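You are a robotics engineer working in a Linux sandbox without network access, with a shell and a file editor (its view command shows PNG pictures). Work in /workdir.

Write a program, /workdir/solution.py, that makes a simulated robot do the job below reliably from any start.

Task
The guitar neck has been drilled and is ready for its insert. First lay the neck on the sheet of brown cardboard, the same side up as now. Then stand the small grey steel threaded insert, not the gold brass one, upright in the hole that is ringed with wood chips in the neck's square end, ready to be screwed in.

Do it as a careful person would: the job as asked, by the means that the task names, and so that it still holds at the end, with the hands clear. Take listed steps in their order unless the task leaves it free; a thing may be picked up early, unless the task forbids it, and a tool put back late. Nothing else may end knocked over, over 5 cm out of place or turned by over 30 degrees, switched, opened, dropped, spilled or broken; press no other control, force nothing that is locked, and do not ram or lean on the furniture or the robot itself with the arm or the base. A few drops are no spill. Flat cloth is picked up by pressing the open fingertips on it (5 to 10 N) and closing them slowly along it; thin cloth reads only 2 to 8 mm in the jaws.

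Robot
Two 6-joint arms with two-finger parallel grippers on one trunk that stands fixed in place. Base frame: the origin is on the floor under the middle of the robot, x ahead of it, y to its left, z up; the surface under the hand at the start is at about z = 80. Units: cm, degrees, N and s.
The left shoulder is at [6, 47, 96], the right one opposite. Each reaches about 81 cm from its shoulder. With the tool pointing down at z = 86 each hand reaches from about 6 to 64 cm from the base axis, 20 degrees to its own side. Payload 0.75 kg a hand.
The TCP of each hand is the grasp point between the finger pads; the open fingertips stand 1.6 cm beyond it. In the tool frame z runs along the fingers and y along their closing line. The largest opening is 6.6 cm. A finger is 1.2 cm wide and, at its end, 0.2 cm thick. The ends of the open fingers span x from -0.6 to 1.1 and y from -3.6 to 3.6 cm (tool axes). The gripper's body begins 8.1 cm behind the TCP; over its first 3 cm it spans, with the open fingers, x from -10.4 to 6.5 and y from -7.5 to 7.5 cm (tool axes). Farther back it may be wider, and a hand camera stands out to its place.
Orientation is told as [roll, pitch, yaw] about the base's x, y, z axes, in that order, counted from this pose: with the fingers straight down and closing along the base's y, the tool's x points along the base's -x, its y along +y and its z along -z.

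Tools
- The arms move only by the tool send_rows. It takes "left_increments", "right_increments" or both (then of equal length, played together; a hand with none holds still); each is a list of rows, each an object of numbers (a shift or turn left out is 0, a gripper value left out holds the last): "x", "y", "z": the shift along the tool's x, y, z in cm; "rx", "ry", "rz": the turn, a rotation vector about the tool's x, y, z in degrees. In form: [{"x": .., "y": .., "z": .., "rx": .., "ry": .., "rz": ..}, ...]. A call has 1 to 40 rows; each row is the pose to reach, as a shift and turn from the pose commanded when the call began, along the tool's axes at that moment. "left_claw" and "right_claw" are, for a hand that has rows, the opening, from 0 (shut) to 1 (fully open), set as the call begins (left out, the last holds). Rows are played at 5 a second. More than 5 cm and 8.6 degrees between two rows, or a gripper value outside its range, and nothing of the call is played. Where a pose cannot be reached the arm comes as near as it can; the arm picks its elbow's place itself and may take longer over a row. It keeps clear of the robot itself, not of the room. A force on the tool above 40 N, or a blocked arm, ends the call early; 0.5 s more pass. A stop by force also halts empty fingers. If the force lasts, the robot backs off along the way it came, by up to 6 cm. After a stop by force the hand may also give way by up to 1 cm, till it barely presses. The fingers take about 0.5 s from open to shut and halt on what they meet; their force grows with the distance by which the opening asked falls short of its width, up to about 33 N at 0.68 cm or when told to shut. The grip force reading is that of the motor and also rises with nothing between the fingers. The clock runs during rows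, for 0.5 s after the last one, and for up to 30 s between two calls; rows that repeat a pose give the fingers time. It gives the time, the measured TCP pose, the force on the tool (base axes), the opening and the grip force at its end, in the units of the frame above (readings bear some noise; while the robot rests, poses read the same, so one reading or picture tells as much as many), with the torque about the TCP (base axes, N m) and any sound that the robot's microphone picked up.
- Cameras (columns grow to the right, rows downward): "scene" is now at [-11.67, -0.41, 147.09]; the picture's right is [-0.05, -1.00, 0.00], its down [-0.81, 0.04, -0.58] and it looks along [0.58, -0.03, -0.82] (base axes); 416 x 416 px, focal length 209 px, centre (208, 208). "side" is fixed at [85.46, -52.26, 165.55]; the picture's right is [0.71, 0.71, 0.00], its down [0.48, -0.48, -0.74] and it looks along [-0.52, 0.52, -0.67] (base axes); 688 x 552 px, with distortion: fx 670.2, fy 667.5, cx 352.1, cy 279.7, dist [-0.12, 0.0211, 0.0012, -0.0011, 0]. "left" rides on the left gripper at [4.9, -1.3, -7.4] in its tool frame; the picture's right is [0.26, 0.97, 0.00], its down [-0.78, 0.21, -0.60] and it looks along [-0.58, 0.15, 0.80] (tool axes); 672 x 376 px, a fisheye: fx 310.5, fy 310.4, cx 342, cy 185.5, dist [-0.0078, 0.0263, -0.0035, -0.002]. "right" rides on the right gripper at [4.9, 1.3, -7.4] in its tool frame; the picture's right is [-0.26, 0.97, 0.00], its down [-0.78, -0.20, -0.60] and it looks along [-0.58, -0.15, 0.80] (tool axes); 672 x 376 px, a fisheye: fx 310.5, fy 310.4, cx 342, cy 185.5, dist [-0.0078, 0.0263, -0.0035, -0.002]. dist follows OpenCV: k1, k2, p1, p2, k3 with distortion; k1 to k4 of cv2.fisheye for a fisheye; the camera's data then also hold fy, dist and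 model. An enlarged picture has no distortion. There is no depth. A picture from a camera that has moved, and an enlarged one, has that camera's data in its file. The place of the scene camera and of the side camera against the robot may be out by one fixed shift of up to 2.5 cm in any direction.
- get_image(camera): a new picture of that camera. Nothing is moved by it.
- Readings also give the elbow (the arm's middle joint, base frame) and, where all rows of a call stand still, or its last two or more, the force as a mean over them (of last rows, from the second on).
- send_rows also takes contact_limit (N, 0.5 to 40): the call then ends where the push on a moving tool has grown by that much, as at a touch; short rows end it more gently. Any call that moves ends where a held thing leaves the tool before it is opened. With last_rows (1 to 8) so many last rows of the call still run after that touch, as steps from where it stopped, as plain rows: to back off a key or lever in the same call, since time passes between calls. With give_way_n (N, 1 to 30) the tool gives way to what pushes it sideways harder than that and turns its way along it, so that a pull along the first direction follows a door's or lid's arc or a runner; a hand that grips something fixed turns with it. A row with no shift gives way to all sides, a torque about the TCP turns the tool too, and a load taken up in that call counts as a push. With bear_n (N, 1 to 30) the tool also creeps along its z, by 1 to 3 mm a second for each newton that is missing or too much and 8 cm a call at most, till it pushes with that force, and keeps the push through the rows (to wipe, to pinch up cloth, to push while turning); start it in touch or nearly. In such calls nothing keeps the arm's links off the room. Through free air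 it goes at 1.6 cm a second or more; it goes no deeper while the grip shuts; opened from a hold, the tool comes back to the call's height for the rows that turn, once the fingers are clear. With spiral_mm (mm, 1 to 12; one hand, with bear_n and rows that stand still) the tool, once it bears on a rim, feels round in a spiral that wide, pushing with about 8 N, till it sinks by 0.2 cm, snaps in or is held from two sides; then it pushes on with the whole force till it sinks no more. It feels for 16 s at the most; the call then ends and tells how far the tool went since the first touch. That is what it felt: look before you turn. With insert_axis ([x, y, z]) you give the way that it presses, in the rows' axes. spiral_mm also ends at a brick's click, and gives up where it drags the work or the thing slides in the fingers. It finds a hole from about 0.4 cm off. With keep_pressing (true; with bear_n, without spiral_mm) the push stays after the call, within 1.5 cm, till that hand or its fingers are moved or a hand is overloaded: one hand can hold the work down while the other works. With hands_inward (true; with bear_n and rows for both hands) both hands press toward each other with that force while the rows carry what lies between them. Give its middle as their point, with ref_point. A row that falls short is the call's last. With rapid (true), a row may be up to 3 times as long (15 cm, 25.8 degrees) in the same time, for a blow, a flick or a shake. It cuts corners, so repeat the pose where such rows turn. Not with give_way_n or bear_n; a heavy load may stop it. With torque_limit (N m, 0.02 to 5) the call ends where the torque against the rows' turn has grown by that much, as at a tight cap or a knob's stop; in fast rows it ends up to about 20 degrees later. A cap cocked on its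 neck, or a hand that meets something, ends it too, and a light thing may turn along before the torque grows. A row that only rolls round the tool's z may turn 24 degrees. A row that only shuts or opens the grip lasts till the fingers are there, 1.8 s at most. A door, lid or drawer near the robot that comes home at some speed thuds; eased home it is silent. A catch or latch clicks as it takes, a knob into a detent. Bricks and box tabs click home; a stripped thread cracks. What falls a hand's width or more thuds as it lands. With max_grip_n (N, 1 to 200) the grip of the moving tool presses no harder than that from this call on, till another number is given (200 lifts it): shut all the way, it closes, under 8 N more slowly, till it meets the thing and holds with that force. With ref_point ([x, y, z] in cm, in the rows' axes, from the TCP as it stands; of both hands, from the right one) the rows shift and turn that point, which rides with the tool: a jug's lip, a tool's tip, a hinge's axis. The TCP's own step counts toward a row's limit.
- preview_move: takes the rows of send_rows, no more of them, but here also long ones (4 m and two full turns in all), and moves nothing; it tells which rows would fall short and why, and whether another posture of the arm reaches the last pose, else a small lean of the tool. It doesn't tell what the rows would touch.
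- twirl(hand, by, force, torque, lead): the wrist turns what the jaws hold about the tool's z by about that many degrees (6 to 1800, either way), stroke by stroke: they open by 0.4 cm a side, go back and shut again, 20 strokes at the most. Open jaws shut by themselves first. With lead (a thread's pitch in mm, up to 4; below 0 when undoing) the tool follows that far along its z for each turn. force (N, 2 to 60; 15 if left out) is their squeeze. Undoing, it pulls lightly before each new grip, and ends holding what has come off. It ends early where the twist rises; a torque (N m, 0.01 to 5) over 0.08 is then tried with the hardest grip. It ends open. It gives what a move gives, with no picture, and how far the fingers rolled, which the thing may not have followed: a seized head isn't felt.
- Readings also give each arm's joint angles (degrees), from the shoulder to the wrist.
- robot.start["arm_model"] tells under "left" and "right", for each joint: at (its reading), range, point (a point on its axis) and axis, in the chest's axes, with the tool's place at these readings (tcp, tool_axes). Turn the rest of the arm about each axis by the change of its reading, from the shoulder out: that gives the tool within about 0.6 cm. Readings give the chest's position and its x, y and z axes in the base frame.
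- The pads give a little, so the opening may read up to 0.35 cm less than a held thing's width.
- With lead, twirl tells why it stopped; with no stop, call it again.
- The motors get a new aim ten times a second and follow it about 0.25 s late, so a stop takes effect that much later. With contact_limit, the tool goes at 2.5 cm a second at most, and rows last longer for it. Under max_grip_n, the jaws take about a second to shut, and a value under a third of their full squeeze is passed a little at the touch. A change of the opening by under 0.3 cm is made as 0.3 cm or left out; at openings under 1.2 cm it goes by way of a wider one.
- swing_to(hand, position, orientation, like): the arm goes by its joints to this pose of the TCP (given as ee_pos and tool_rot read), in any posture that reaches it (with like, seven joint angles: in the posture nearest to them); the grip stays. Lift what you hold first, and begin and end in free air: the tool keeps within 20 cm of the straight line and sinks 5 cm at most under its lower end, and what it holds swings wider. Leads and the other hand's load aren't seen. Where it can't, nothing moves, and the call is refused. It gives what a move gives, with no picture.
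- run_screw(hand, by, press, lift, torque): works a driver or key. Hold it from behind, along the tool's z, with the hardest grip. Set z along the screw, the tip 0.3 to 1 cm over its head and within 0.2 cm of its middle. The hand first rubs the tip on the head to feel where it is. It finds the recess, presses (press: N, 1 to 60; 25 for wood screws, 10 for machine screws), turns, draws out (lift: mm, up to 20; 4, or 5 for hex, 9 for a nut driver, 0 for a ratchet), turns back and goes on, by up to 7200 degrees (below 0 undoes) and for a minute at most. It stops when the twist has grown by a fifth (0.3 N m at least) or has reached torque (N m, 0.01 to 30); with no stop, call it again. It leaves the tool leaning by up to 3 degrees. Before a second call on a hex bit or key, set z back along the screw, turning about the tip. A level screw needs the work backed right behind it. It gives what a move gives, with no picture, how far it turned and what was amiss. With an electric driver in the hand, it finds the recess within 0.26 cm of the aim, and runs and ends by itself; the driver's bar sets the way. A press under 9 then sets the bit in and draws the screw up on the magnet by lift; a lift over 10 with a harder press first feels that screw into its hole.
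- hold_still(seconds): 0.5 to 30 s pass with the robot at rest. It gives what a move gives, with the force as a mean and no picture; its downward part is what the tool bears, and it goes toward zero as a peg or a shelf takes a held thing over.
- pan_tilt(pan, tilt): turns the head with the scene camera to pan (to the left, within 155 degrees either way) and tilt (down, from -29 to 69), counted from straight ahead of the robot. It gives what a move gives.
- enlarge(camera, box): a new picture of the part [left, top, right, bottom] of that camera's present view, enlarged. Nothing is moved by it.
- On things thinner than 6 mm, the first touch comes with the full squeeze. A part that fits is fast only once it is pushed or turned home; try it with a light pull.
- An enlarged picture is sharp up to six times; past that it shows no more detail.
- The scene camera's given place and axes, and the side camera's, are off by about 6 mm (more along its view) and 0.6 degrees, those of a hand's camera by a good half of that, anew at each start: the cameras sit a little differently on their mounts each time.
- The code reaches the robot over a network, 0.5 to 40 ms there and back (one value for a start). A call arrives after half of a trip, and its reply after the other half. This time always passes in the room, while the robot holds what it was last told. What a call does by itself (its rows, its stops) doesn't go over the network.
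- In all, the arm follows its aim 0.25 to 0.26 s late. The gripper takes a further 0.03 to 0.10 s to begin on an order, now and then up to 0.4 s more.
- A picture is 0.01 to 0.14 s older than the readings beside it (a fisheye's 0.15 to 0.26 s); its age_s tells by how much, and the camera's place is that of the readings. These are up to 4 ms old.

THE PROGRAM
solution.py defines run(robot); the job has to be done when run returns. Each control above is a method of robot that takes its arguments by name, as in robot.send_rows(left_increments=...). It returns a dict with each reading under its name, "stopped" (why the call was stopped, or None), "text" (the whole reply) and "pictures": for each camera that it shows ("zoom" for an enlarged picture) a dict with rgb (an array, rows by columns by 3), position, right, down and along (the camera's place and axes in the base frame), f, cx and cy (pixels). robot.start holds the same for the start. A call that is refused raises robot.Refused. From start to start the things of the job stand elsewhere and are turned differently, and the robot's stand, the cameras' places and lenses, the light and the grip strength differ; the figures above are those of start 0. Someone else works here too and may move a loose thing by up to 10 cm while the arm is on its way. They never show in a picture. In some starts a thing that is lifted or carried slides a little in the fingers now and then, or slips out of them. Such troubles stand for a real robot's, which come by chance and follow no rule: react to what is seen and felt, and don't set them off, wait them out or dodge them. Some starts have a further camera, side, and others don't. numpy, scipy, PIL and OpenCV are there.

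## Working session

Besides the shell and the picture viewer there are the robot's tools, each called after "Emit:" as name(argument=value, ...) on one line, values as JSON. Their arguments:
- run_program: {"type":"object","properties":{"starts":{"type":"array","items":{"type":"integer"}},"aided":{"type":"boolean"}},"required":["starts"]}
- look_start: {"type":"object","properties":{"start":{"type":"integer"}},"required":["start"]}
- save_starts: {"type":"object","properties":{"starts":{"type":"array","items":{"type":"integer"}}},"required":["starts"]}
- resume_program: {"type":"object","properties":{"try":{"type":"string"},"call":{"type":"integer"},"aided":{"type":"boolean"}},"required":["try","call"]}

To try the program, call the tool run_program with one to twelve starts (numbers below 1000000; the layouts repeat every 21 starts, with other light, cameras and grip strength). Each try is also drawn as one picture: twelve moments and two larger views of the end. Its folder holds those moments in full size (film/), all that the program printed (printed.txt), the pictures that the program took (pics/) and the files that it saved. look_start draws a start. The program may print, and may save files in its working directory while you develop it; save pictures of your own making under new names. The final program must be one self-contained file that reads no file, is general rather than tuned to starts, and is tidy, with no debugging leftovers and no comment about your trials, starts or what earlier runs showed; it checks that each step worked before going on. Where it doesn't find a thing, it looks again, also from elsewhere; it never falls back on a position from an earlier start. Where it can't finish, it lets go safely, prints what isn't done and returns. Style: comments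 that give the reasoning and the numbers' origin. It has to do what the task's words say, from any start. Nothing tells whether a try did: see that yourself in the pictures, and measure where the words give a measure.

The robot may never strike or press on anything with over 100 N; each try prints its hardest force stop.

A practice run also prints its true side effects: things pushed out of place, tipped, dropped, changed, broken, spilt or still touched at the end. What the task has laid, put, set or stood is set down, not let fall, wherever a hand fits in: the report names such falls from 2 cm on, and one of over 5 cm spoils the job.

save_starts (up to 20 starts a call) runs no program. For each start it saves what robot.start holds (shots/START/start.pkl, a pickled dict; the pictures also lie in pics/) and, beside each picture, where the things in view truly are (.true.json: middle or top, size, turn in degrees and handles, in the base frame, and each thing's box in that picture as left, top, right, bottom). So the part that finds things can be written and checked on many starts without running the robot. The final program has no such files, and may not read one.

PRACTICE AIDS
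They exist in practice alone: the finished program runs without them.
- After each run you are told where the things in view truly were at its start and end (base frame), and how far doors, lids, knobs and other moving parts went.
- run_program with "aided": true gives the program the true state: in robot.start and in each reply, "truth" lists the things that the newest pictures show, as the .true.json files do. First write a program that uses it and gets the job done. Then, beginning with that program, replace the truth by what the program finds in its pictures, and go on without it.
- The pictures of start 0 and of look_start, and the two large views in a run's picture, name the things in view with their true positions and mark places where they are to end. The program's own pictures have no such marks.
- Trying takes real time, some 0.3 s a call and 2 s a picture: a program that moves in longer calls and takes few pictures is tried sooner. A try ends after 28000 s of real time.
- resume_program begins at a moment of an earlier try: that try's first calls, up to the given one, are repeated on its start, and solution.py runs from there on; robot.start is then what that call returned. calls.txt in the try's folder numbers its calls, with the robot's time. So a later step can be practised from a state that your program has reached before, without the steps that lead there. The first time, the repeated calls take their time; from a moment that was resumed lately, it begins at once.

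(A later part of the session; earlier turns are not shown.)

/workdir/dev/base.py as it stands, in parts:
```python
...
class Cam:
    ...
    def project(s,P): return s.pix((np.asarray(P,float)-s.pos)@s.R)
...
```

View /workdir/v/m.png

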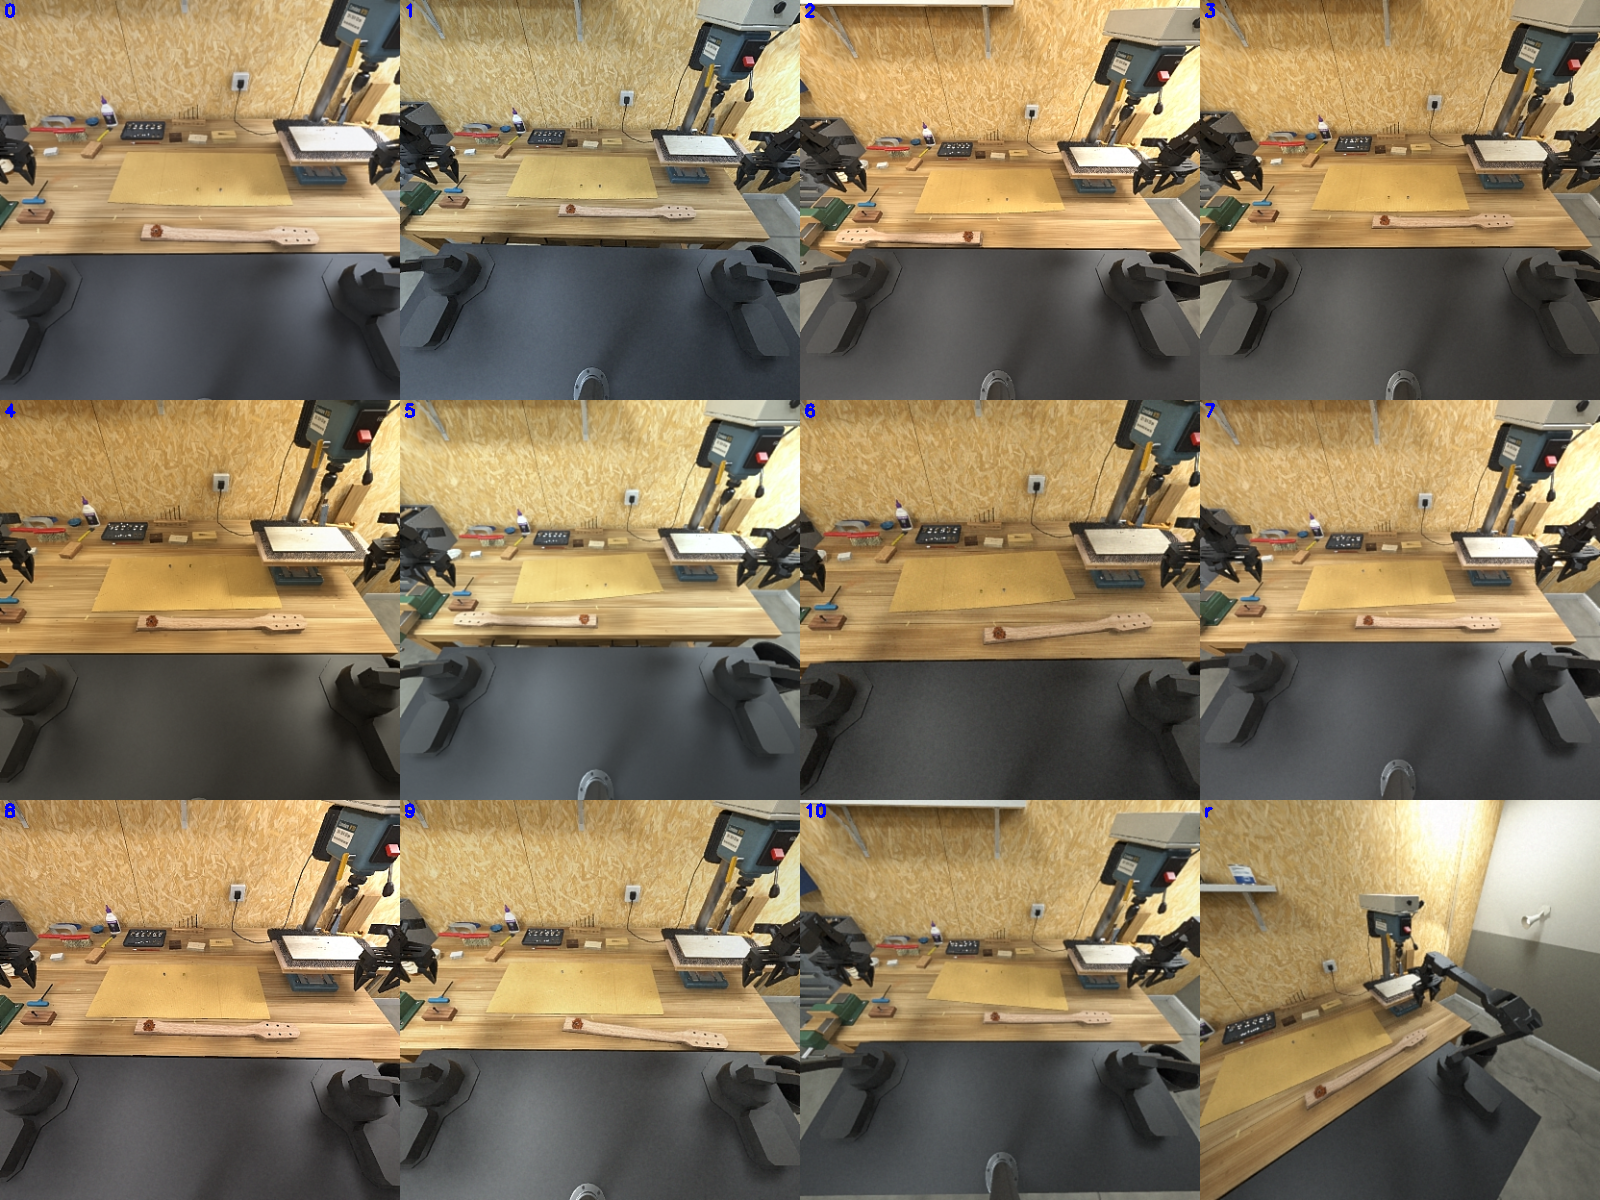

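View /workdir/v/m2.png

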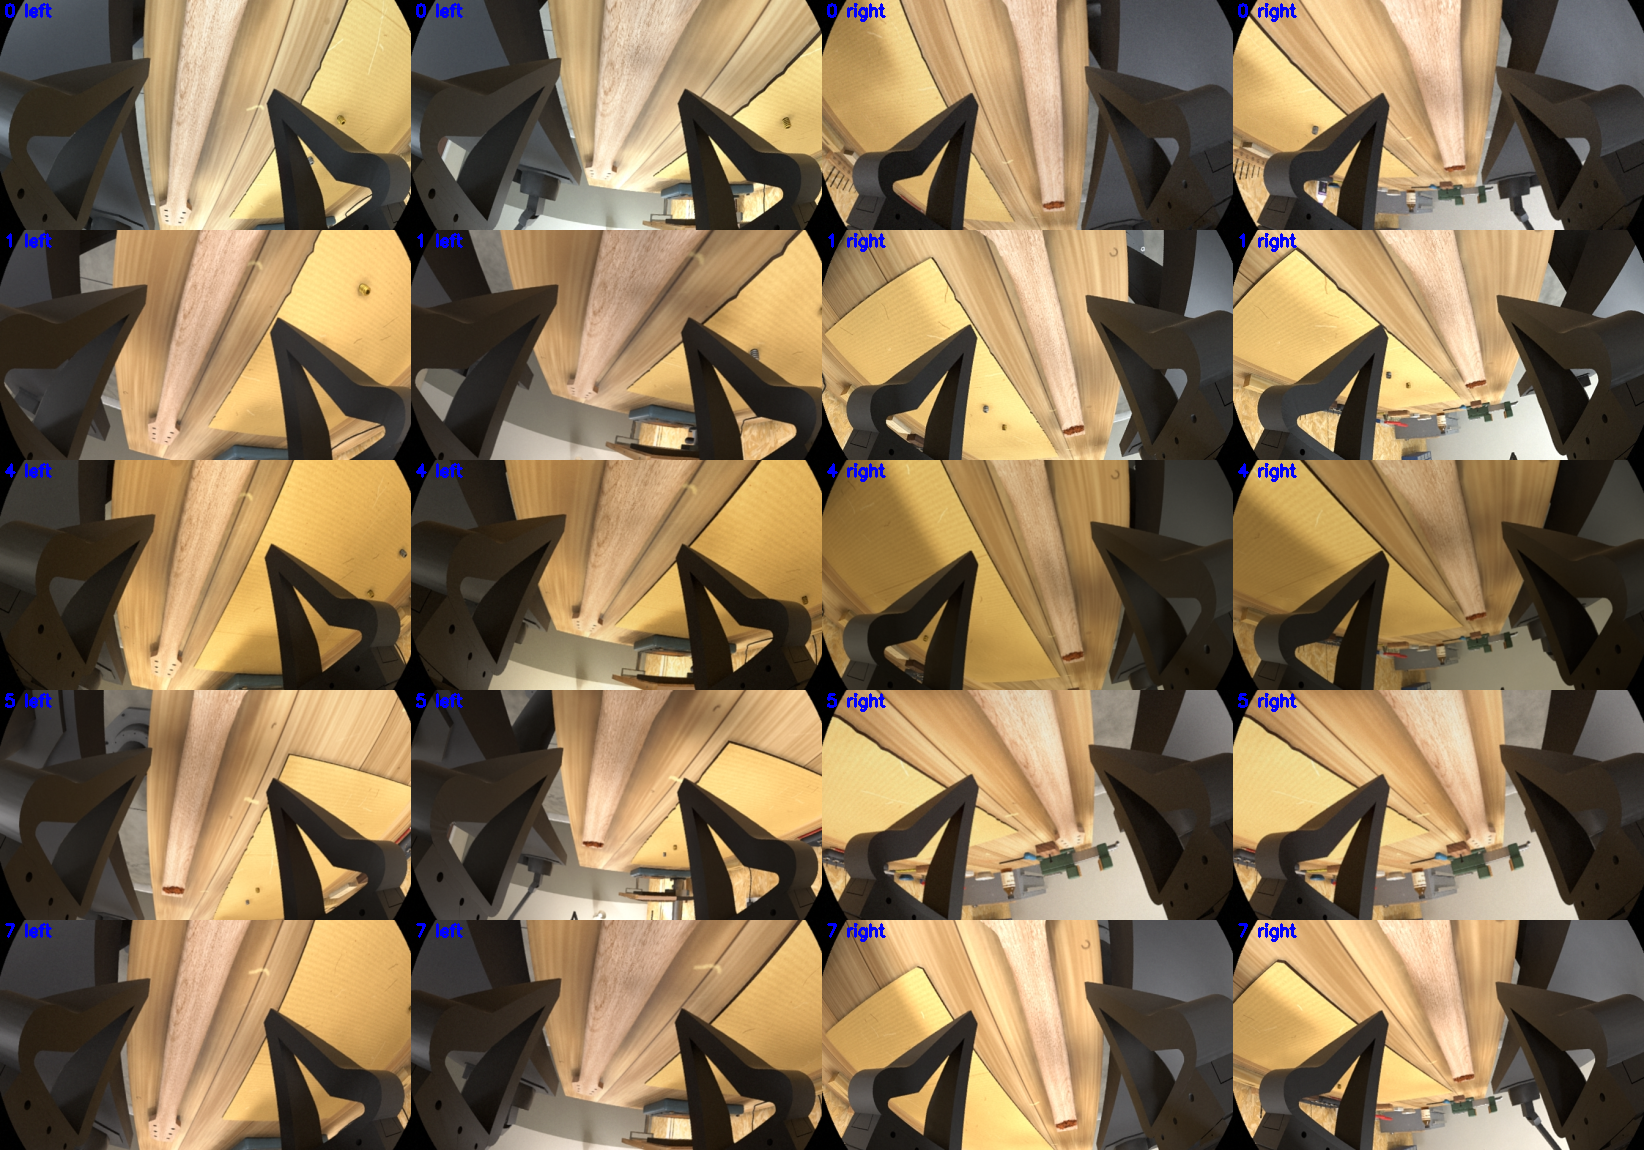

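```bash
cd /workdir; cat > dev/a4.py <<'E'
import sys,pickle; sys.path.insert(0,'dev')
from base import *
np.set_printoptions(precision=2,suppress=True,linewidth=200)
def load(d):
    L=pickle.load(open(d+'/log.pkl','rb')); return L,L[0]['T'],[Cam(l['pic']) for l in L if l['tag']=='map']
def mosaic(cams,G):
    A=np.zeros(G.shape,np.float32); W=np.zeros(G.shape[:2],np.float32)
    for c in cams:
        u=c.project(G).astype(np.float32); H,Wd=c.rgb.shape[:2]
        w=np.clip(np.minimum(np.minimum(u[...,0],Wd-1-u[...,0]),np.minimum(u[...,1],H-1-u[...,1]))/20,0,1)
        A+=cv2.remap(c.rgb,u[...,0],u[...,1],cv2.INTER_LINEAR)*w[...,None]; W+=w
    return (A/np.maximum(W,1e-6)[...,None]).astype(np.uint8)
def grid(o,a,b,na,nb,res):
    return np.array(o,float)+res*(np.arange(na)[:,None,None]*np.array(a)+np.arange(nb)[None,:,None]*np.array(b))
if __name__=='__main__':
    out=[]
    for s in (0,5,6):
        L,T,C=load(f'runs/020_start{s}'); out.append(mosaic(C,grid([84,76,80.4],[-1,0,0],[0,-1,0],int(70/.16),int(142/.16),.16)))
    out=[np.vstack(out)]
    cv2.imwrite('v/m.png',out[0][:,:,::-1])
    out=[]
    for s in (0,4,5,6,8):
        L,T,C=load(f'runs/020_start{s}'); n=T['guitar neck']; c=np.array(n['centre']); a=np.array([np.cos(np.radians(n['yaw'])),np.sin(np.radians(n['yaw'])),0]); b=np.cross([0,0,1],a)
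        c[2]=82.7; out.append(mosaic(C,grid(c-36*a+7*b,-b,a,280,1440,.05)))
    cv2.imwrite('v/m2.png',np.vstack(out)[:,:,::-1])
E
python3 dev/a4.py
```

```text
(no output)
```

View /workdir/v/m.png

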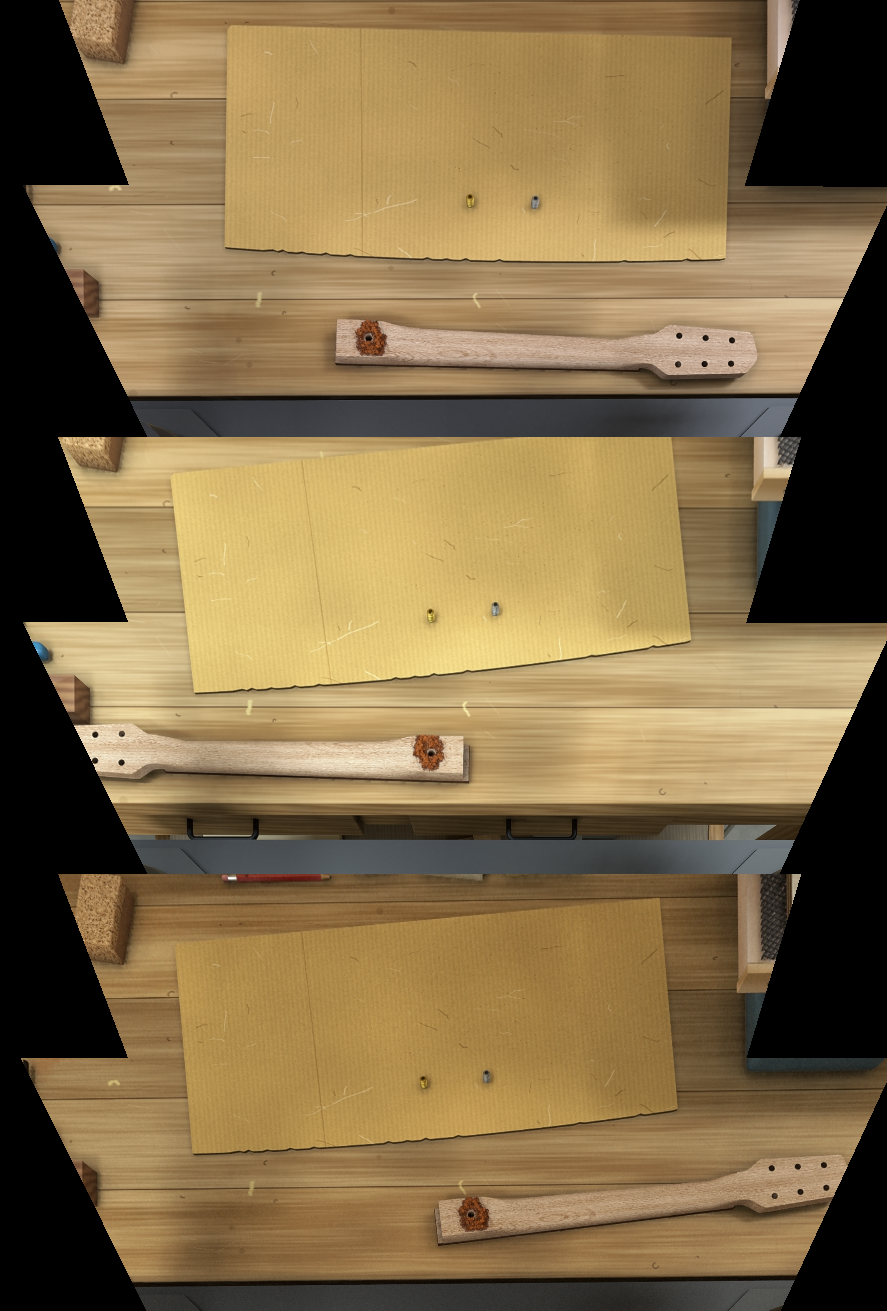

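View /workdir/v/m2.png

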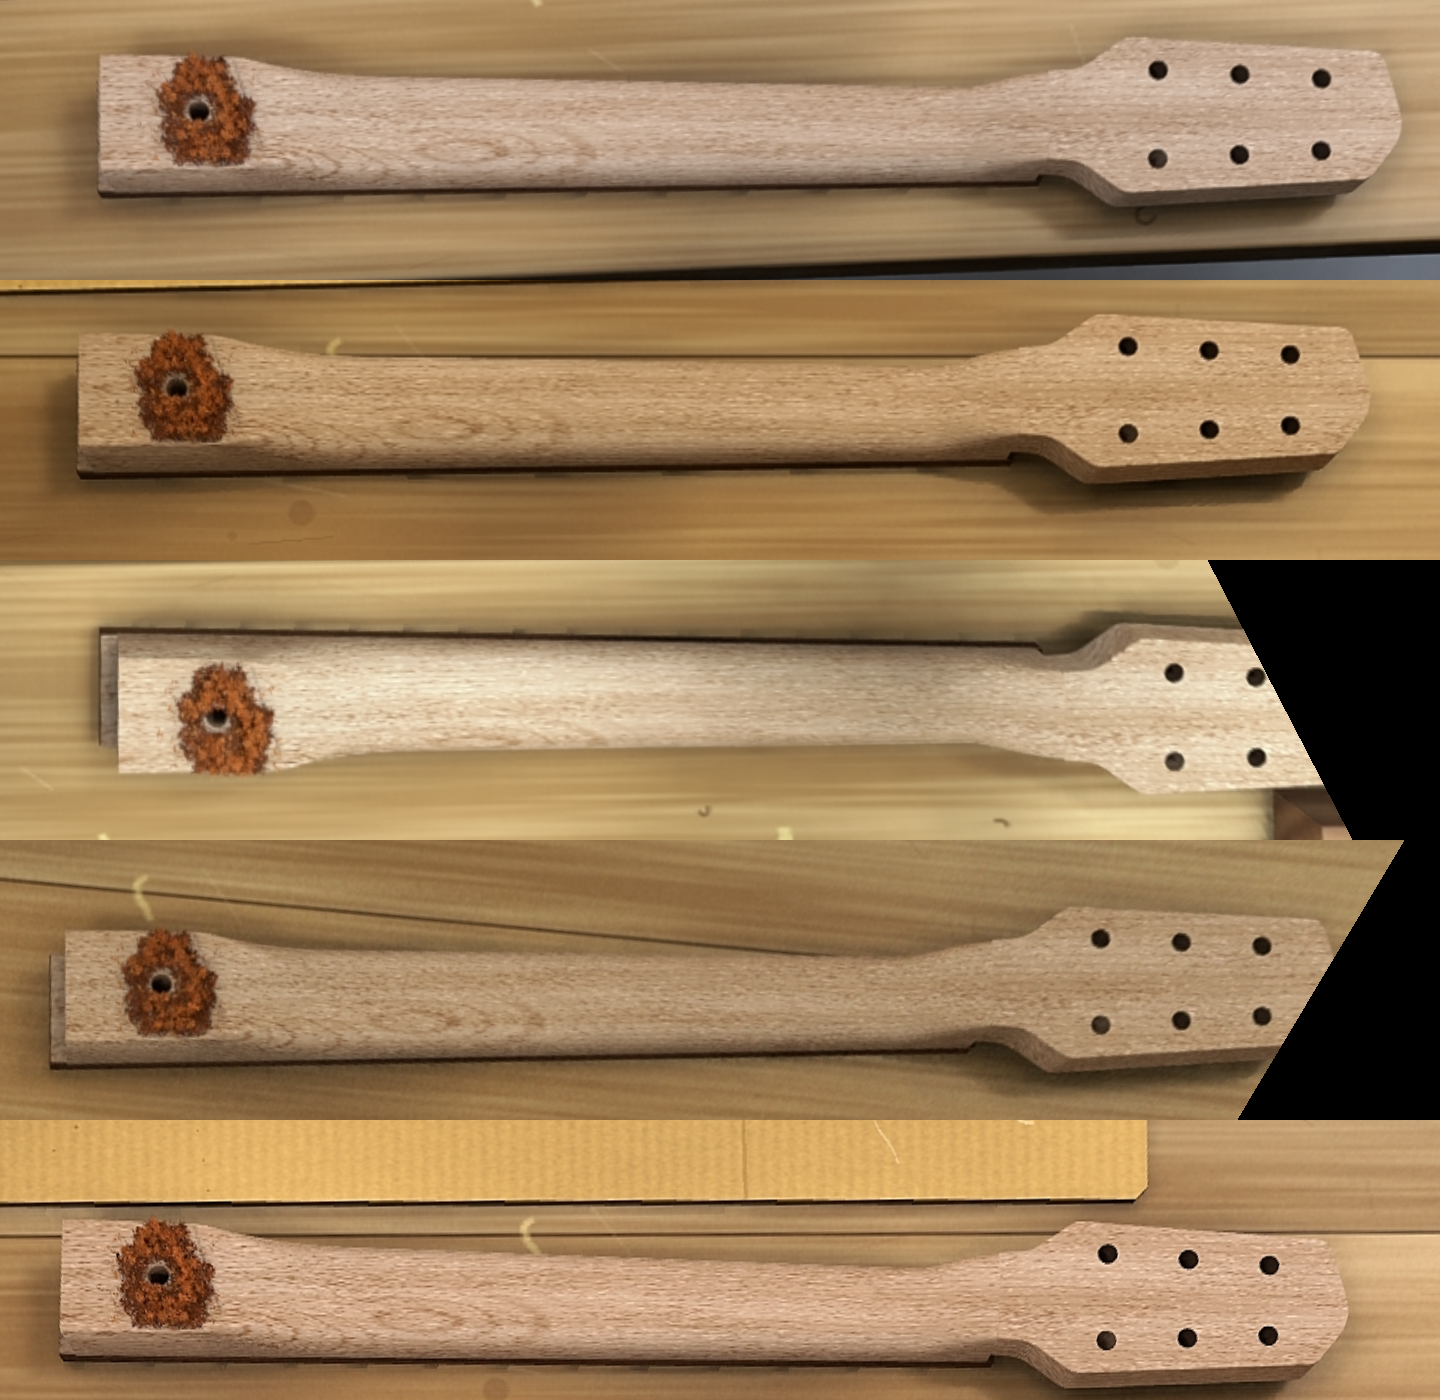

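```bash
mkdir -p /workdir/src; cd /workdir; cat > src/10_geo.py <<'E'
"""Lay the guitar neck on the cardboard, then stand the steel insert in its hole.

The head camera maps the bench from above. Each hand matches its own pictures to that
map, which takes out what the motor readings and the camera mounts are off by. Both hands
carry the neck; one hand then takes the insert and steers it into the hole by sight.
Units are cm, degrees and N, in the base frame unless a comment says otherwise.
"""
import re

import cv2
import numpy as np
from scipy.optimize import least_squares
from scipy.spatial.transform import Rotation

# The work, as measured on top-down pictures of it.
BENCH_Z = 80.0
SHEET_Z = 80.4
SHEET_SIZE = np.array([78.0, 34.6])     # the width is taken at the ends of its bowed edge
NECK_HEIGHT = 2.7
# Along the neck, distances count from the hole toward the head: (distance, half width).
NECK_OUTLINE = np.array([[-5.6, 2.8], [8, 2.65], [42, 2.2], [43.5, 2.3], [46, 3.75],
                         [58, 2.9], [59.6, 1.0]])
TUNERS = np.array([[d, side * w] for d, w in ((47.5, 2.2), (51.55, 2.0), (55.6, 1.8))
                   for side in (-1, 1)])
INSERT_RADIUS, INSERT_HEIGHT = 0.6, 1.3
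HOLE_RADIUS = 0.55

UP = np.array([0.0, 0.0, 1.0])
DOWN = np.diag([-1.0, 1.0, -1.0])       # the tool's axes at orientation [0, 0, 0]


class Trouble(Exception):
    """A step did not work. The caller looks again and has another go."""


# ---------------------------------------------------------------- geometry

def turn(vector):
    return Rotation.from_rotvec(vector, degrees=True).as_matrix()


def rotvec(matrix):
    return Rotation.from_matrix(matrix).as_rotvec(degrees=True)


def nearest_rotation(matrix):
    u, _, vt = np.linalg.svd(matrix)
    return u @ vt


def norm(vector):
    return np.linalg.norm(vector, axis=-1)


def unit(vector):
    vector = np.asarray(vector, float)
    return vector / norm(vector)[..., None]


def heading(vector):
    return np.degrees(np.arctan2(vector[1], vector[0]))


def at_height(xy, z):
    xy = np.asarray(xy, float)[..., :2]
    return np.concatenate([xy, np.broadcast_to(z, xy.shape[:-1])[..., None]], -1)


def leaning(azimuth, lean):
    """Tool axes with the fingers leaning toward an azimuth and closing level."""
    return turn(azimuth * UP) @ turn([0, -lean, 0]) @ DOWN


class Frame:
    """Where a flat-lying thing is: an origin and the heading of its long axis."""

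    def __init__(self, origin, yaw):
        self.origin, self.yaw = np.array(origin[:2], float), float(yaw)
        self.axes = turn(yaw * UP)[:2, :2]

    def world(self, local):
        return self.origin + np.asarray(local, float) @ self.axes.T

    def local(self, points):
        return (np.asarray(points, float)[..., :2] - self.origin) @ self.axes


def inside_sheet(sheet, points):
    """How far points lie inside the sheet's edge (below 0: outside)."""
    return (SHEET_SIZE / 2 - np.abs(sheet.local(points))).min(-1)


def outside_neck(neck, points):
    """How far points lie from the neck's outline (below 0: on the neck)."""
    along, across = np.moveaxis(neck.local(points), -1, 0)
    beyond = np.maximum(NECK_OUTLINE[0, 0] - along, along - NECK_OUTLINE[-1, 0])
    return np.maximum(np.abs(across) - np.interp(along, *NECK_OUTLINE.T), beyond)


def surface_z(sheet, points):
    return np.where(inside_sheet(sheet, points) > 0, SHEET_Z, BENCH_Z)


class View:
    """A picture with its camera: pinhole, or fisheye for a hand's whole picture."""

    def __init__(self, picture):
        self.rgb = picture["rgb"]
        self.pos = np.array(picture["position"], float)
        self.axes = nearest_rotation(np.array([picture[k] for k in ("right", "down", "along")]).T)
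        self.focal = np.array([picture["f"], picture.get("fy", picture["f"])])
        self.centre = np.array([picture["cx"], picture["cy"]])
        self.fisheye = picture["dist"] if picture.get("model") == "fisheye" else None

    def stretch(self, angle):
        return 1 + sum(k * angle ** (2 * i + 2) for i, k in enumerate(self.fisheye))

    def project(self, points):
        q = (np.asarray(points, float) - self.pos) @ self.axes
        if self.fisheye is None:
            return q[..., :2] / np.maximum(q[..., 2:], 1e-3) * self.focal + self.centre
        radius = norm(q[..., :2])[..., None] + 1e-9
        angle = np.arctan2(radius, q[..., 2:])
        return q[..., :2] / radius * angle * self.stretch(angle) * self.focal + self.centre

    def ray(self, pixels):
        xy = (np.asarray(pixels, float) - self.centre) / self.focal
        radius = norm(xy)[..., None] + 1e-9
        angle = np.arctan(radius)
        if self.fisheye is not None:
            for _ in range(8):
                angle = radius / self.stretch(angle)
        return np.concatenate([xy / radius * np.sin(angle), np.cos(angle)], -1) @ self.axes.T

    def on_level(self, pixels, z):
        ray = self.ray(pixels)
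        return self.pos + ray * (z - self.pos[2]) / ray[..., 2:]

    def relevel(self, point, z):
        """The place at height z that this camera sees in line with the point."""
        return self.on_level(self.project(point), z)

    def sample(self, points):
        """The colours at a grid of points, and how many pixels each lies inside the border."""
        uv = self.project(points).astype(np.float32)
        inset = np.minimum(uv, np.array(self.rgb.shape[1::-1]) - 1 - uv).min(-1)
        colours = cv2.remap(self.rgb, uv[..., 0], uv[..., 1], cv2.INTER_LINEAR,
                            borderMode=cv2.BORDER_REPLICATE)
        return colours.astype(np.float32), inset


def grid(low, high, step):
    """The xy of a top-down picture whose rows run along x and columns along y."""
    return np.stack(np.meshgrid(*[np.arange(a, b, step) for a, b in zip(low, high)],
                                indexing="ij"), -1)


def blur(image, sigma):
    return cv2.GaussianBlur(image.astype(np.float32), (0, 0), sigma)


def brightness(rgb):
    """In logarithms, so that contrasts read the same in any light or shadow."""
    return np.log(rgb[..., :2].mean(-1).astype(np.float32) + 8)


def ratio(rgb, a, b):
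    return np.log((rgb[..., a] + np.float32(8)) / (rgb[..., b] + np.float32(8)))


def peak(image):
    return np.unravel_index(np.argmax(image), image.shape)


def peaks(image, spacing, floor):
    """Local maxima over a floor, the highest first."""
    top = cv2.dilate(image, np.ones((spacing, spacing), np.uint8))
    return sorted(map(tuple, np.argwhere((image == top) & (image > floor))), key=lambda i: -image[i])
E
cat > src/20_map.py <<'E'


# ---------------------------------------------------------------- the head camera's map

class Survey:
    """Enlarged head pictures of the bench, and what is found in them."""

    LOW, HIGH = (10, -76), (92, 82)     # the part of the bench that the arms can work on

    def __init__(self, views):
        self.views, self.eye = views, views[0].pos.copy()
        self.sheet = self.neck = self.steel = None
        self.inserts = []

    def colours(self, points):
        total, weights = 0, 0
        for view in self.views:
            colours, inset = view.sample(points)
            weight = np.clip(inset / 20, 0, 1).astype(np.float32)
            total, weights = total + colours * weight[..., None], weights + weight
        return total / np.maximum(weights, 1e-6)[..., None], weights > 0

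    def lower_camera(self, by):
        self.eye[2] -= by
        for view in self.views:
            view.pos = self.eye.copy()

    def relevel(self, xy, z, new_z):
        eye = self.eye
        return eye[:2] + (xy - eye[:2]) * (eye[2] - new_z) / (eye[2] - z)

    def find_sheet(self):
        """The rectangle of the sheet's size that is yellower inside than outside, all round."""
        step, best = 0.25, (0, None)
        xy = grid(self.LOW, self.HIGH, step)
        rgb, seen = self.colours(at_height(xy, SHEET_Z))
        yellow = blur(ratio(rgb, 1, 2), 1)
        seen &= rgb[..., 0] > 1.2 * rgb[..., 2]             # wood and card only
        middle = np.array(yellow.shape[::-1]) / 2
        half_x, half_y = np.round(SHEET_SIZE[::-1] / 2 / step).astype(int)
        for yaw in np.arange(-25, 25.1, 0.5):
            warp = cv2.getRotationMatrix2D(tuple(middle), -yaw, 1)
            image, valid = (cv2.warpAffine(a.astype(np.float32), warp, yellow.shape[::-1])
                            for a in (yellow, seen))
            sides = []
            for axis, half, box in ((0, half_x, (2 * half_y, 3)), (1, half_y, (3, 2 * half_x))):
                rise = np.roll(image, -3, axis) - np.roll(image, 3, axis)
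                rise *= np.minimum(np.roll(valid, -3, axis), np.roll(valid, 3, axis)) > 0.99
                edge = cv2.blur(np.clip(rise, -0.2, 0.2), box)
                sides += [np.roll(edge, half, axis), -np.roll(edge, -half, axis)]
            score = sum(sides) / 4
            row, col = peak(score)
            if score[row, col] > best[0]:
                pixel = cv2.invertAffineTransform(warp) @ [col, row, 1]
                best = (score[row, col], Frame(xy[0, 0] + step * pixel[::-1], 90 + yaw))
        self.sheet = best[1] if best[0] > 0.06 else None
        return best[0]

    def find_neck(self):
        """The red-brown chips, with six dark tuner holes at the neck's length from them."""
        step, top, best = 0.1, BENCH_Z + NECK_HEIGHT, (0, None, None)
        xy = grid(self.LOW, self.HIGH, step)
        rgb, seen = self.colours(at_height(xy, top))
        rgb[~seen] = np.median(rgb[seen], 0)
        light, red = brightness(rgb), ratio(rgb, 0, 1)
        dots = blur(light, 7) - blur(light, 2.5)            # tuned to holes 1 cm wide
        chips = blur(red, 12) - blur(red, 40)               # tuned to a patch 5 cm wide

        def value(image, points):
            index = np.round((points - xy[0, 0]) / step).astype(int)
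            index = np.clip(index, 0, np.array(image.shape) - 1)
            return image[index[..., 0], index[..., 1]]

        def middle(point):
            """The centre of darkness of the hole near a point."""
            for reach in (0.7, 0.6, 0.6):
                near = point + grid((-1, -1), (1.01, 1.01), step)
                weight = np.maximum(value(dots, near) - 0.1, 1e-6) * (norm(near - point) < reach)
                point = (value(xy, near) * weight[..., None]).sum((0, 1)) / weight.sum()
            return point

        # The camera's height may be 3 cm out, which is 5 % of scale.
        yaws, scales = np.arange(0, 360, 0.2), np.arange(0.94, 1.06, 0.004)
        pattern = np.array([Frame((0, 0), yaw).world(TUNERS) for yaw in yaws])
        pattern = pattern[:, None] * scales[:, None, None]
        for patch in peaks(chips, 51, 0.08)[:8]:
            near = xy[patch] + grid((-1.2, -1.2), (1.21, 1.21), step)
            hole = near[peak(value(dots - blur(red, 3), near))]
            # The two weakest of the six are left out: they may be hidden.
            score = np.sort(value(dots, hole + pattern), -1)[..., 2]
            if score.max() > best[0]:
                best = (score.max(), hole, hole + pattern[peak(score)])
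        if best[0] < 0.25:
            self.neck = None
            return best[0]
        shown = value(dots, best[2]) > 0.6 * best[0]
        found = np.array([middle(p) for p in [best[1], *best[2][shown]]]) @ [1, 1j]
        model = np.vstack([[0, 0], TUNERS[shown]]) @ [1, 1j]
        gain, origin = np.polyfit(model, found, 1)
        hole = np.array([origin.real, origin.imag])
        self.neck = Frame(hole, np.angle(gain, deg=True))
        self.scale = abs(gain)
        self.dbg=(found,)
        return best[0]

    def find_inserts(self):
        """Small dark spots on plain ground. Steel is much bluer than card or wood, brass isn't."""
        step = 0.1
        xy = grid(self.LOW, self.HIGH, step)
        rgb, seen = self.colours(at_height(xy, SHEET_Z + INSERT_HEIGHT / 2))
        light, blue = brightness(rgb), ratio(rgb, 2, 0)
        spots = blur(light, 14) - blur(light, 4)
        search = seen & (inside_sheet(self.sheet, xy) > -10)
        if self.neck is not None:
            search &= outside_neck(self.neck, xy) > 0.5
        found = []
        for row, col in peaks(spots * search, 15, 0.07):
            near = np.s_[max(row - 25, 0):row + 26, max(col - 25, 0):col + 26]
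            away = norm(xy[near] - xy[row, col])
            ring, core = (away > 1.6) & (away < 2.4), away < 0.6
            ground = np.median(rgb[near][ring], 0)
            change = norm(np.log((rgb[near] + 8) / (ground + 8)))
            body = (blur(change, 1) > 0.3) & (away < 1.6)
            found.append((xy[near][body].mean(0) if body.any() else xy[row,col], spots[row, col], np.median(blue[near][core]) - np.median(blue[near][ring]),
                          body.sum() * step ** 2, np.mean(change[ring] > 0.3), ground[0] / ground[2]))
        return found
E
cat > dev/t1.py <<'E'
import sys,pickle,time
exec(open('src/10_geo.py').read()+open('src/20_map.py').read())
np.set_printoptions(precision=2,suppress=True,linewidth=200)
for s in range(11):
    L=pickle.load(open(f'runs/020_start{s}/log.pkl','rb')); T=L[0]['T']; S=Survey([View(l['pic']) for l in L if l['tag']=='map'])
    t=time.time(); a=S.find_neck(); t1=time.time(); b=S.find_sheet(); t2=time.time(); F=S.find_inserts(); t3=time.time()
    print(s,'neck %.2f sheet %.2f'%(a,b),'%.1f %.1f %.1f'%(t1-t,t2-t1,t3-t2))
    if S.neck: print('   hole err',S.neck.origin-T['neck heel hole']['top'][:2],'yaw %.2f'%((S.neck.yaw-T['guitar neck']['yaw']+180)%360-180),'scale %.3f'%S.scale, 'sheet err',S.sheet.origin-T['cardboard sheet']['centre'][:2],(S.sheet.yaw-T['cardboard sheet']['yaw']+90)%180-90)
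    for f in F:
        if f[4]<.35: print('     ',f[0],np.array(f[1:]),[ (k,f[0]-T[k+' threaded insert']['centre'][:2]) for k in('steel','brass') if norm(f[0]-T[k+' threaded insert']['centre'][:2])<4.5])
E
python3 dev/t1.py
```

```text
Traceback (most recent call last):
  File "/workdir/dev/t1.py", line 6, in <module>
    t=time.time(); a=S.find_neck(); t1=time.time(); b=S.find_sheet(); t2=time.time(); F=S.find_inserts(); t3=time.time()
                     ~~~~~~~~~~~^^
  File "<string>", line 275, in find_neck
  File "<string>", line 257, in middle
  File "<string>", line 249, in value
ValueError: operands could not be broadcast together with shapes (21,21,2) () (3,) 
```

```bash
cd /workdir; sed -i 's/np.array(image.shape) - 1)/np.array(image.shape[:2]) - 1)/' src/20_map.py; python3 dev/t1.py
```

```text
0 neck 1.02 sheet 0.08 1.3 0.4 1.1
   hole err [ 1.19 -0.31] yaw -0.11 scale 1.009 sheet err [31.94 -8.32] 0.0
      [86.77 22.84] [0.17 0.   3.45 0.22 1.91] []
      [79.53 36.07] [ 0.13 -0.06  1.62  0.11  1.91] []
      [66.69 40.3 ] [0.13 0.04 2.8  0.21 1.86] []
      [ 87.37 -15.91] [0.12 0.04 0.83 0.14 1.95] []
      [ 87.22 -13.76] [0.12 0.04 0.32 0.11 1.94] []
      [66.07 40.26] [0.12 0.01 2.85 0.14 1.82] []
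      [79.46 34.68] [ 0.11 -0.08  1.26  0.11  1.91] []
      [79.48 38.93] [ 0.1  -0.07  0.73  0.05  1.9 ] []
      [86.84 -9.57] [0.1  0.03 0.26 0.03 1.95] []
      [ 87.54 -19.19] [0.1  0.04 0.98 0.07 1.9 ] []
      [ 87.44 -17.1 ] [0.1  0.04 0.84 0.12 1.95] []
      [71.28 39.63] [ 0.09 -0.02  0.23  0.    1.82] []
      [ 71.58 -40.2 ] [ 0.09 -0.    1.62  0.28  1.89] []
      [ 77.4  -20.36] [ 0.08 -0.02  0.64  0.18  2.11] []
      [79.12 22.38] [ 0.08 -0.02  0.57  0.04  1.9 ] []
      [78.15 13.16] [ 0.08 -0.04  0.19  0.1   2.  ] []
      [79.11 21.99] [ 0.08 -0.03  0.32  0.04  1.91] []
      [ 77.6  -12.36] [ 0.08 -0.01  1.12  0.25  2.09] []
      [81.67 13.27] [ 0.08 -0.09  0.56  0.07  2.  ] []
      [ 77.64 -11.08] [ 0.08 -0.01  1.4   0.33  2.11] []
      [ 83.04 -35.28] [0.08 0.01 1.19 0.09 2.02] []
      [78.5 21. ] [ 0.08 -0.03  0.01  0.08  1.96] []
      [79.2 18.3] [ 0.08 -0.02  0.    0.06  1.96] []
      [79.2 18.4] [ 0.08 -0.02  0.    0.06  1.96] []
      [79.1 15.1] [ 0.07 -0.02  0.    0.05  1.94] []
      [ 91.27 -26.9 ] [ 0.07 -0.01  3.79  0.27  1.73] []
      [ 83.74 -39.7 ] [ 0.07 -0.04  1.77  0.15  2.02] []
      [ 91.27 -25.6 ] [ 0.07 -0.01  3.79  0.27  1.75] []
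      [ 91.27 -32.8 ] [0.07 0.01 3.79 0.27 1.68] []
      [ 83.3  -39.21] [0.07 0.03 1.28 0.11 2.06] []
      [78.6 27.1] [ 0.07 -0.01  0.01  0.02  1.89] []Traceback (most recent call last):
  File "/workdir/dev/t1.py", line 6, in <module>
    t=time.time(); a=S.find_neck(); t1=time.time(); b=S.find_sheet(); t2=time.time(); F=S.find_inserts(); t3=time.time()
                                                                                        ~~~~~~~~~~~~~~^^
  File "<string>", line 291, in find_inserts
  File "<string>", line 90, in inside_sheet
AttributeError: 'NoneType' object has no attribute 'local'
```

```bash
cd /workdir; cat > /tmp/x.py <<'E'
import sys,pickle,time
exec(open('src/10_geo.py').read()+open('src/20_map.py').read())
out=[]
for s in (0,1,4,6):
    L=pickle.load(open(f'runs/020_start{s}/log.pkl','rb')); T=L[0]['T']; S=Survey([View(l['pic']) for l in L if l['tag']=='map'])
    xy=grid(S.LOW,S.HIGH,.1); rgb,seen=S.colours(at_height(xy,80.4)); l=brightness(rgb)
    y=ratio(rgb,1,2); y=(y-np.median(y[seen]))*400+128
    g=blur(l,1.2); gx=np.abs(np.gradient(g,axis=0)); gy=np.abs(np.gradient(g,axis=1)); o=(blur(gy,5)-blur(gx,5))/(blur(gy,5)+blur(gx,5)+1e-5)*128+128
    out.append(np.hstack([cv2.resize(np.clip(a,0,255).astype(np.uint8),None,fx=.35,fy=.35,interpolation=cv2.INTER_AREA)[::-1,::-1] for a in (y,o)]))
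cv2.imwrite('v/m.png',np.vstack(out))
E
python3 /tmp/x.py
```

```text
(no output)
```

View /workdir/v/m.png

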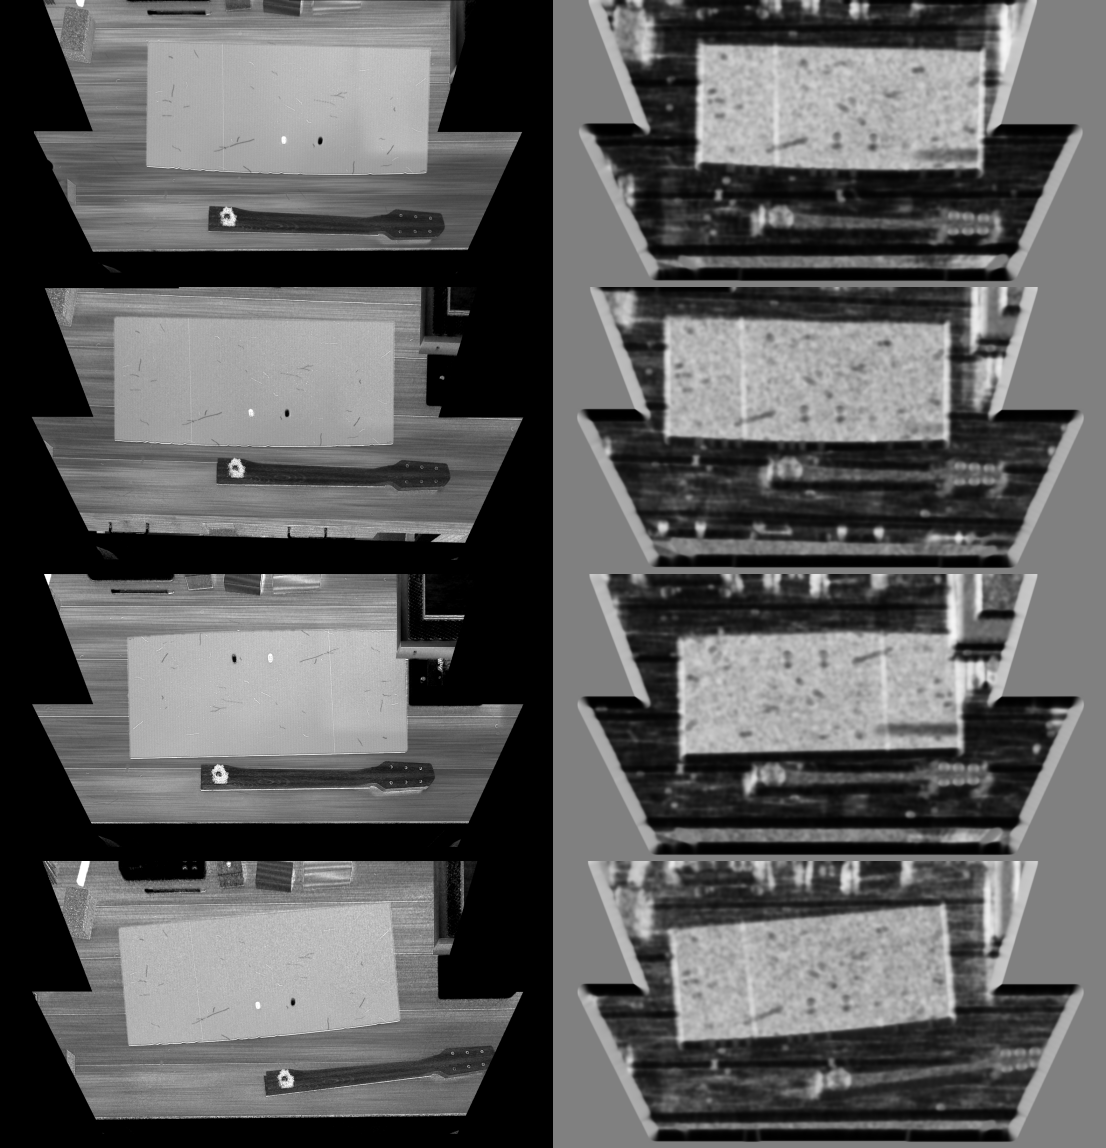

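```bash
cd /workdir; python3 - <<'E'
s=open('src/20_map.py').read()
a=s.index('    def find_sheet'); b=s.index('    def find_neck')
s=s[:a]+'''    def find_sheet(self):
        """The rectangle of the sheet's size that is more like card inside than outside.

        Card is yellower than the bench, and its flutes run across the bench's grain.
        """
        step, best = 0.2, (0, None)
        rgb, seen = self.colours(at_height(grid(self.LOW, self.HIGH, step / 2), SHEET_Z))
        slope_x, slope_y = (blur(np.abs(g), 3) for g in np.gradient(blur(brightness(rgb), 1.2)))
        card = blur(ratio(rgb, 1, 2), 2) + 0.1 * (slope_y - slope_x) / (slope_y + slope_x + 1e-5)
        layers = np.dstack([card, seen & (blur(ratio(rgb, 0, 2), 2) > 0.3)])[::2, ::2]
        size = layers.shape[1::-1]
        half_x, half_y = np.round(SHEET_SIZE[::-1] / 2 / step).astype(int)
        for yaw in np.arange(-25, 25.1, 0.5):
            warp = cv2.getRotationMatrix2D((size[0] / 2, size[1] / 2), yaw, 1)
            image, valid = cv2.split(cv2.warpAffine(layers.astype(np.float32), warp, size))
            score = 0
            for axis, half, box in ((0, half_x, (2 * half_y, 5)), (1, half_y, (5, 2 * half_x))):
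                rise = np.roll(image, -4, axis) - np.roll(image, 4, axis)
                rise *= np.minimum(np.roll(valid, -4, axis), np.roll(valid, 4, axis)) > 0.99
                edge = cv2.blur(np.clip(rise / 0.15, -1, 1), box, borderType=cv2.BORDER_CONSTANT)
                score = score + (np.roll(edge, half, axis) - np.roll(edge, -half, axis)) / 4
            row, col = peak(score)
            if score[row, col] > best[0]:
                pixel = cv2.invertAffineTransform(warp) @ [col, row, 1]
                best = (score[row, col], Frame(self.LOW + step * pixel[::-1], 90 - yaw))
        self.sheet = best[1] if best[0] > 0.45 else None
        return best[0]

'''+s[b:]
a=s.index('    def find_inserts')
s=s[:a]+'''    def find_inserts(self):
        """Small spots on plain ground: steel is far less yellow than card or wood, brass more."""
        step = 0.1
        xy = grid(self.LOW, self.HIGH, step)
        rgb, seen = self.colours(at_height(xy, SHEET_Z + INSERT_HEIGHT / 2))
        light, yellow = blur(brightness(rgb), 1), blur(ratio(rgb, 1, 2), 1)
        search = seen & (inside_sheet(self.sheet, xy) > -10) & (outside_neck(self.neck, xy) > 0.5)
        found = []
        for row, col in peaks(np.abs(blur(yellow, 4) - blur(yellow, 14)) * search, 25, 0.07):
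            near = np.s_[max(row - 25, 0):row + 26, max(col - 25, 0):col + 26]
            away = norm(xy[near] - xy[row, col])
            ring, core = (away > 1.6) & (away < 2.4), away < 0.6
            tint = yellow[near] - np.median(yellow[near][ring])
            shade = light[near] - np.median(light[near][ring])
            body = (np.hypot(tint, shade / 2) > 0.2) & (away < 1.6)
            found.append((xy[near][body].mean(0) if body.any() else xy[row,col], np.median(tint[core]), np.percentile(shade[core],10),
                          body.sum() * step ** 2, np.mean(np.abs(tint[ring]) > 0.12), np.median(yellow[near][ring])))
        return found
'''
open('src/20_map.py','w').write(s)
E
sed -i 's/f\[4\]<.35/f[4]<.5/' dev/t1.py; python3 dev/t1.py
```

```text
0 neck 1.02 sheet 0.66 1.2 1.4 0.9
   hole err [ 1.19 -0.31] yaw -0.11 scale 1.009 sheet err [2.97 1.33] 0.5
      [51.36  0.89] [ 0.35 -0.89  2.03  0.    0.47] [('brass', array([ 2.16, -0.51]))]
      [51.07 -9.45] [-0.41 -0.39  2.42  0.    0.46] [('steel', array([ 2.07, -0.85]))]
      [87.31 38.18] [-0.32  0.03  2.82  0.1   0.34] []
      [87.21 24.23] [-0.25 -0.23  2.25  0.09  0.33] []
      [87.19 33.91] [-0.21 -0.15  2.04  0.16  0.31] []
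      [87.16 29.99] [-0.2  -0.23  1.73  0.16  0.32] []
      [ 59.22 -44.64] [ 0.04 -0.04  2.27  0.4   0.31] []
      [87.61 -2.89] [-0.18  0.08  2.36  0.36  0.34] []
      [ 56.72 -43.87] [ 0.03 -0.04  2.11  0.39  0.3 ] []
      [ 62.23 -45.54] [ 0.01 -0.09  2.3   0.4   0.31] []
      [90.36 26.  ] [ 0.12 -0.02  0.47  0.35  0.2 ] []
      [ 64.84 -46.27] [ 0.01 -0.15  2.16  0.41  0.31] []
      [90.47 31.11] [ 0.12 -0.04  0.91  0.34  0.2 ] []
      [90.49 33.68] [ 0.1  -0.07  1.25  0.36  0.2 ] []
      [ 41.98 -38.25] [ 0.14 -0.72  0.86  0.37  0.25] []
      [ 75.95 -46.55] [ 0.04 -0.42  2.55  0.39  0.35] []
      [ 53.98 -47.2 ] [-0.   -0.02  2.27  0.4   0.3 ] []
      [43.76 38.55] [ 0.16 -0.18  0.79  0.38  0.29] []
      [ 80.49 -46.69] [ 0.03 -0.36  2.17  0.4   0.37] []
1 neck 1.01 sheet 0.68 1.2 1.4 1.1
   hole err [1.76 1.22] yaw -1.69 scale 0.997 sheet err [ 2.69 -0.54] -2.0
      [55.16 -0.08] [-0.39 -0.49  2.45  0.    0.42] [('steel', array([1.76, 0.62]))]
      [55.33 10.1 ] [ 0.32 -1.17  2.39  0.    0.42] [('brass', array([2.13, 0.8 ]))]
      [41.3  14.44] [ 0.32 -0.6   5.13  0.4   0.28] []
      [ 58.56 -40.65] [-0.37 -0.25  5.14  0.41  0.23] []
      [ 71.09 -40.93] [-0.3  -0.11  6.47  0.42  0.22] []
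      [91.54 -7.78] [-0.26 -2.63  2.2   0.18  0.31] []
      [ 62.67 -39.97] [ 0.03 -0.22  1.82  0.4   0.26] []
      [ 64.48 -39.99] [ 0.02 -0.2   1.72  0.39  0.26] []
      [ 68.6 -40.1] [ 0.03 -0.19  1.69  0.41  0.26] []
      [91.29 30.03] [ 0.04 -0.03  2.49  0.31  0.31] []
      [ 77.7 -37.6] [-0.13  0.06  0.01  0.33  0.17] []
      [58.32 56.59] [ 0.05 -0.01  2.29  0.4   0.25] []
      [ 91.75 -11.4 ] [-0.06 -2.66  1.26  0.1   0.32] []
      [ 91.75 -16.1 ] [-0.06 -2.75  1.26  0.1   0.33] []
      [ 91.75 -14.6 ] [-0.05 -2.71  1.26  0.1   0.33] []
      [91.45 25.1 ] [ 0.05 -0.13  2.15  0.22  0.31] []
      [90.9 33.5] [ 0.03 -0.15  2.61  0.39  0.31] []
      [ 83.17 -38.28] [ 0.04 -0.21  1.74  0.39  0.33] []
      [ 91.75 -18.1 ] [-0.04 -2.81  1.26  0.1   0.33] []
      [ 78.76 -38.28] [ 0.05 -0.3   1.75  0.39  0.32] []
      [91.48  2.47] [-0.21 -2.7   2.8   0.23  0.31] []
      [ 91.75 -24.1 ] [-0.03 -2.84  1.26  0.1   0.33] []
      [88.11 22.54] [ 0.01 -0.37  0.76  0.01  0.36] []
      [ 46.45 -28.87] [ 0.12 -1.02  0.91  0.34  0.26] []
      [ 87.28 -38.31] [ 0.04 -0.33  1.85  0.39  0.32] []
      [ 91.75 -26.  ] [-0.04 -2.84  1.26  0.09  0.32] []
      [ 74.7 -40.9] [ 0.1  -0.13  0.    0.02  0.23] []
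      [91.45 20.4 ] [ 0.05 -0.22  2.15  0.21  0.3 ] []
      [91.3   0.68] [ 0.02 -0.07  1.66  0.28  0.3 ] []
      [90.33 54.94] [-0.   -0.22  0.93  0.28  0.33] []
      [ 91.75 -20.9 ] [-0.02 -2.83  1.26  0.09  0.32] []
      [63.05 58.13] [ 0.05 -0.07  0.73  0.29  0.26] []
      [91.44 13.5 ] [ 0.03 -0.09  1.97  0.21  0.31] []
      [87.91 17.12] [ 0.02 -0.46  0.68  0.01  0.34] []Traceback (most recent call last):
  File "/workdir/dev/t1.py", line 6, in <module>
    t=time.time(); a=S.find_neck(); t1=time.time(); b=S.find_sheet(); t2=time.time(); F=S.find_inserts(); t3=time.time()
                                                                                        ~~~~~~~~~~~~~~^^
  File "<string>", line 291, in find_inserts
  File "<string>", line 95, in outside_neck
AttributeError: 'NoneType' object has no attribute 'local'
```

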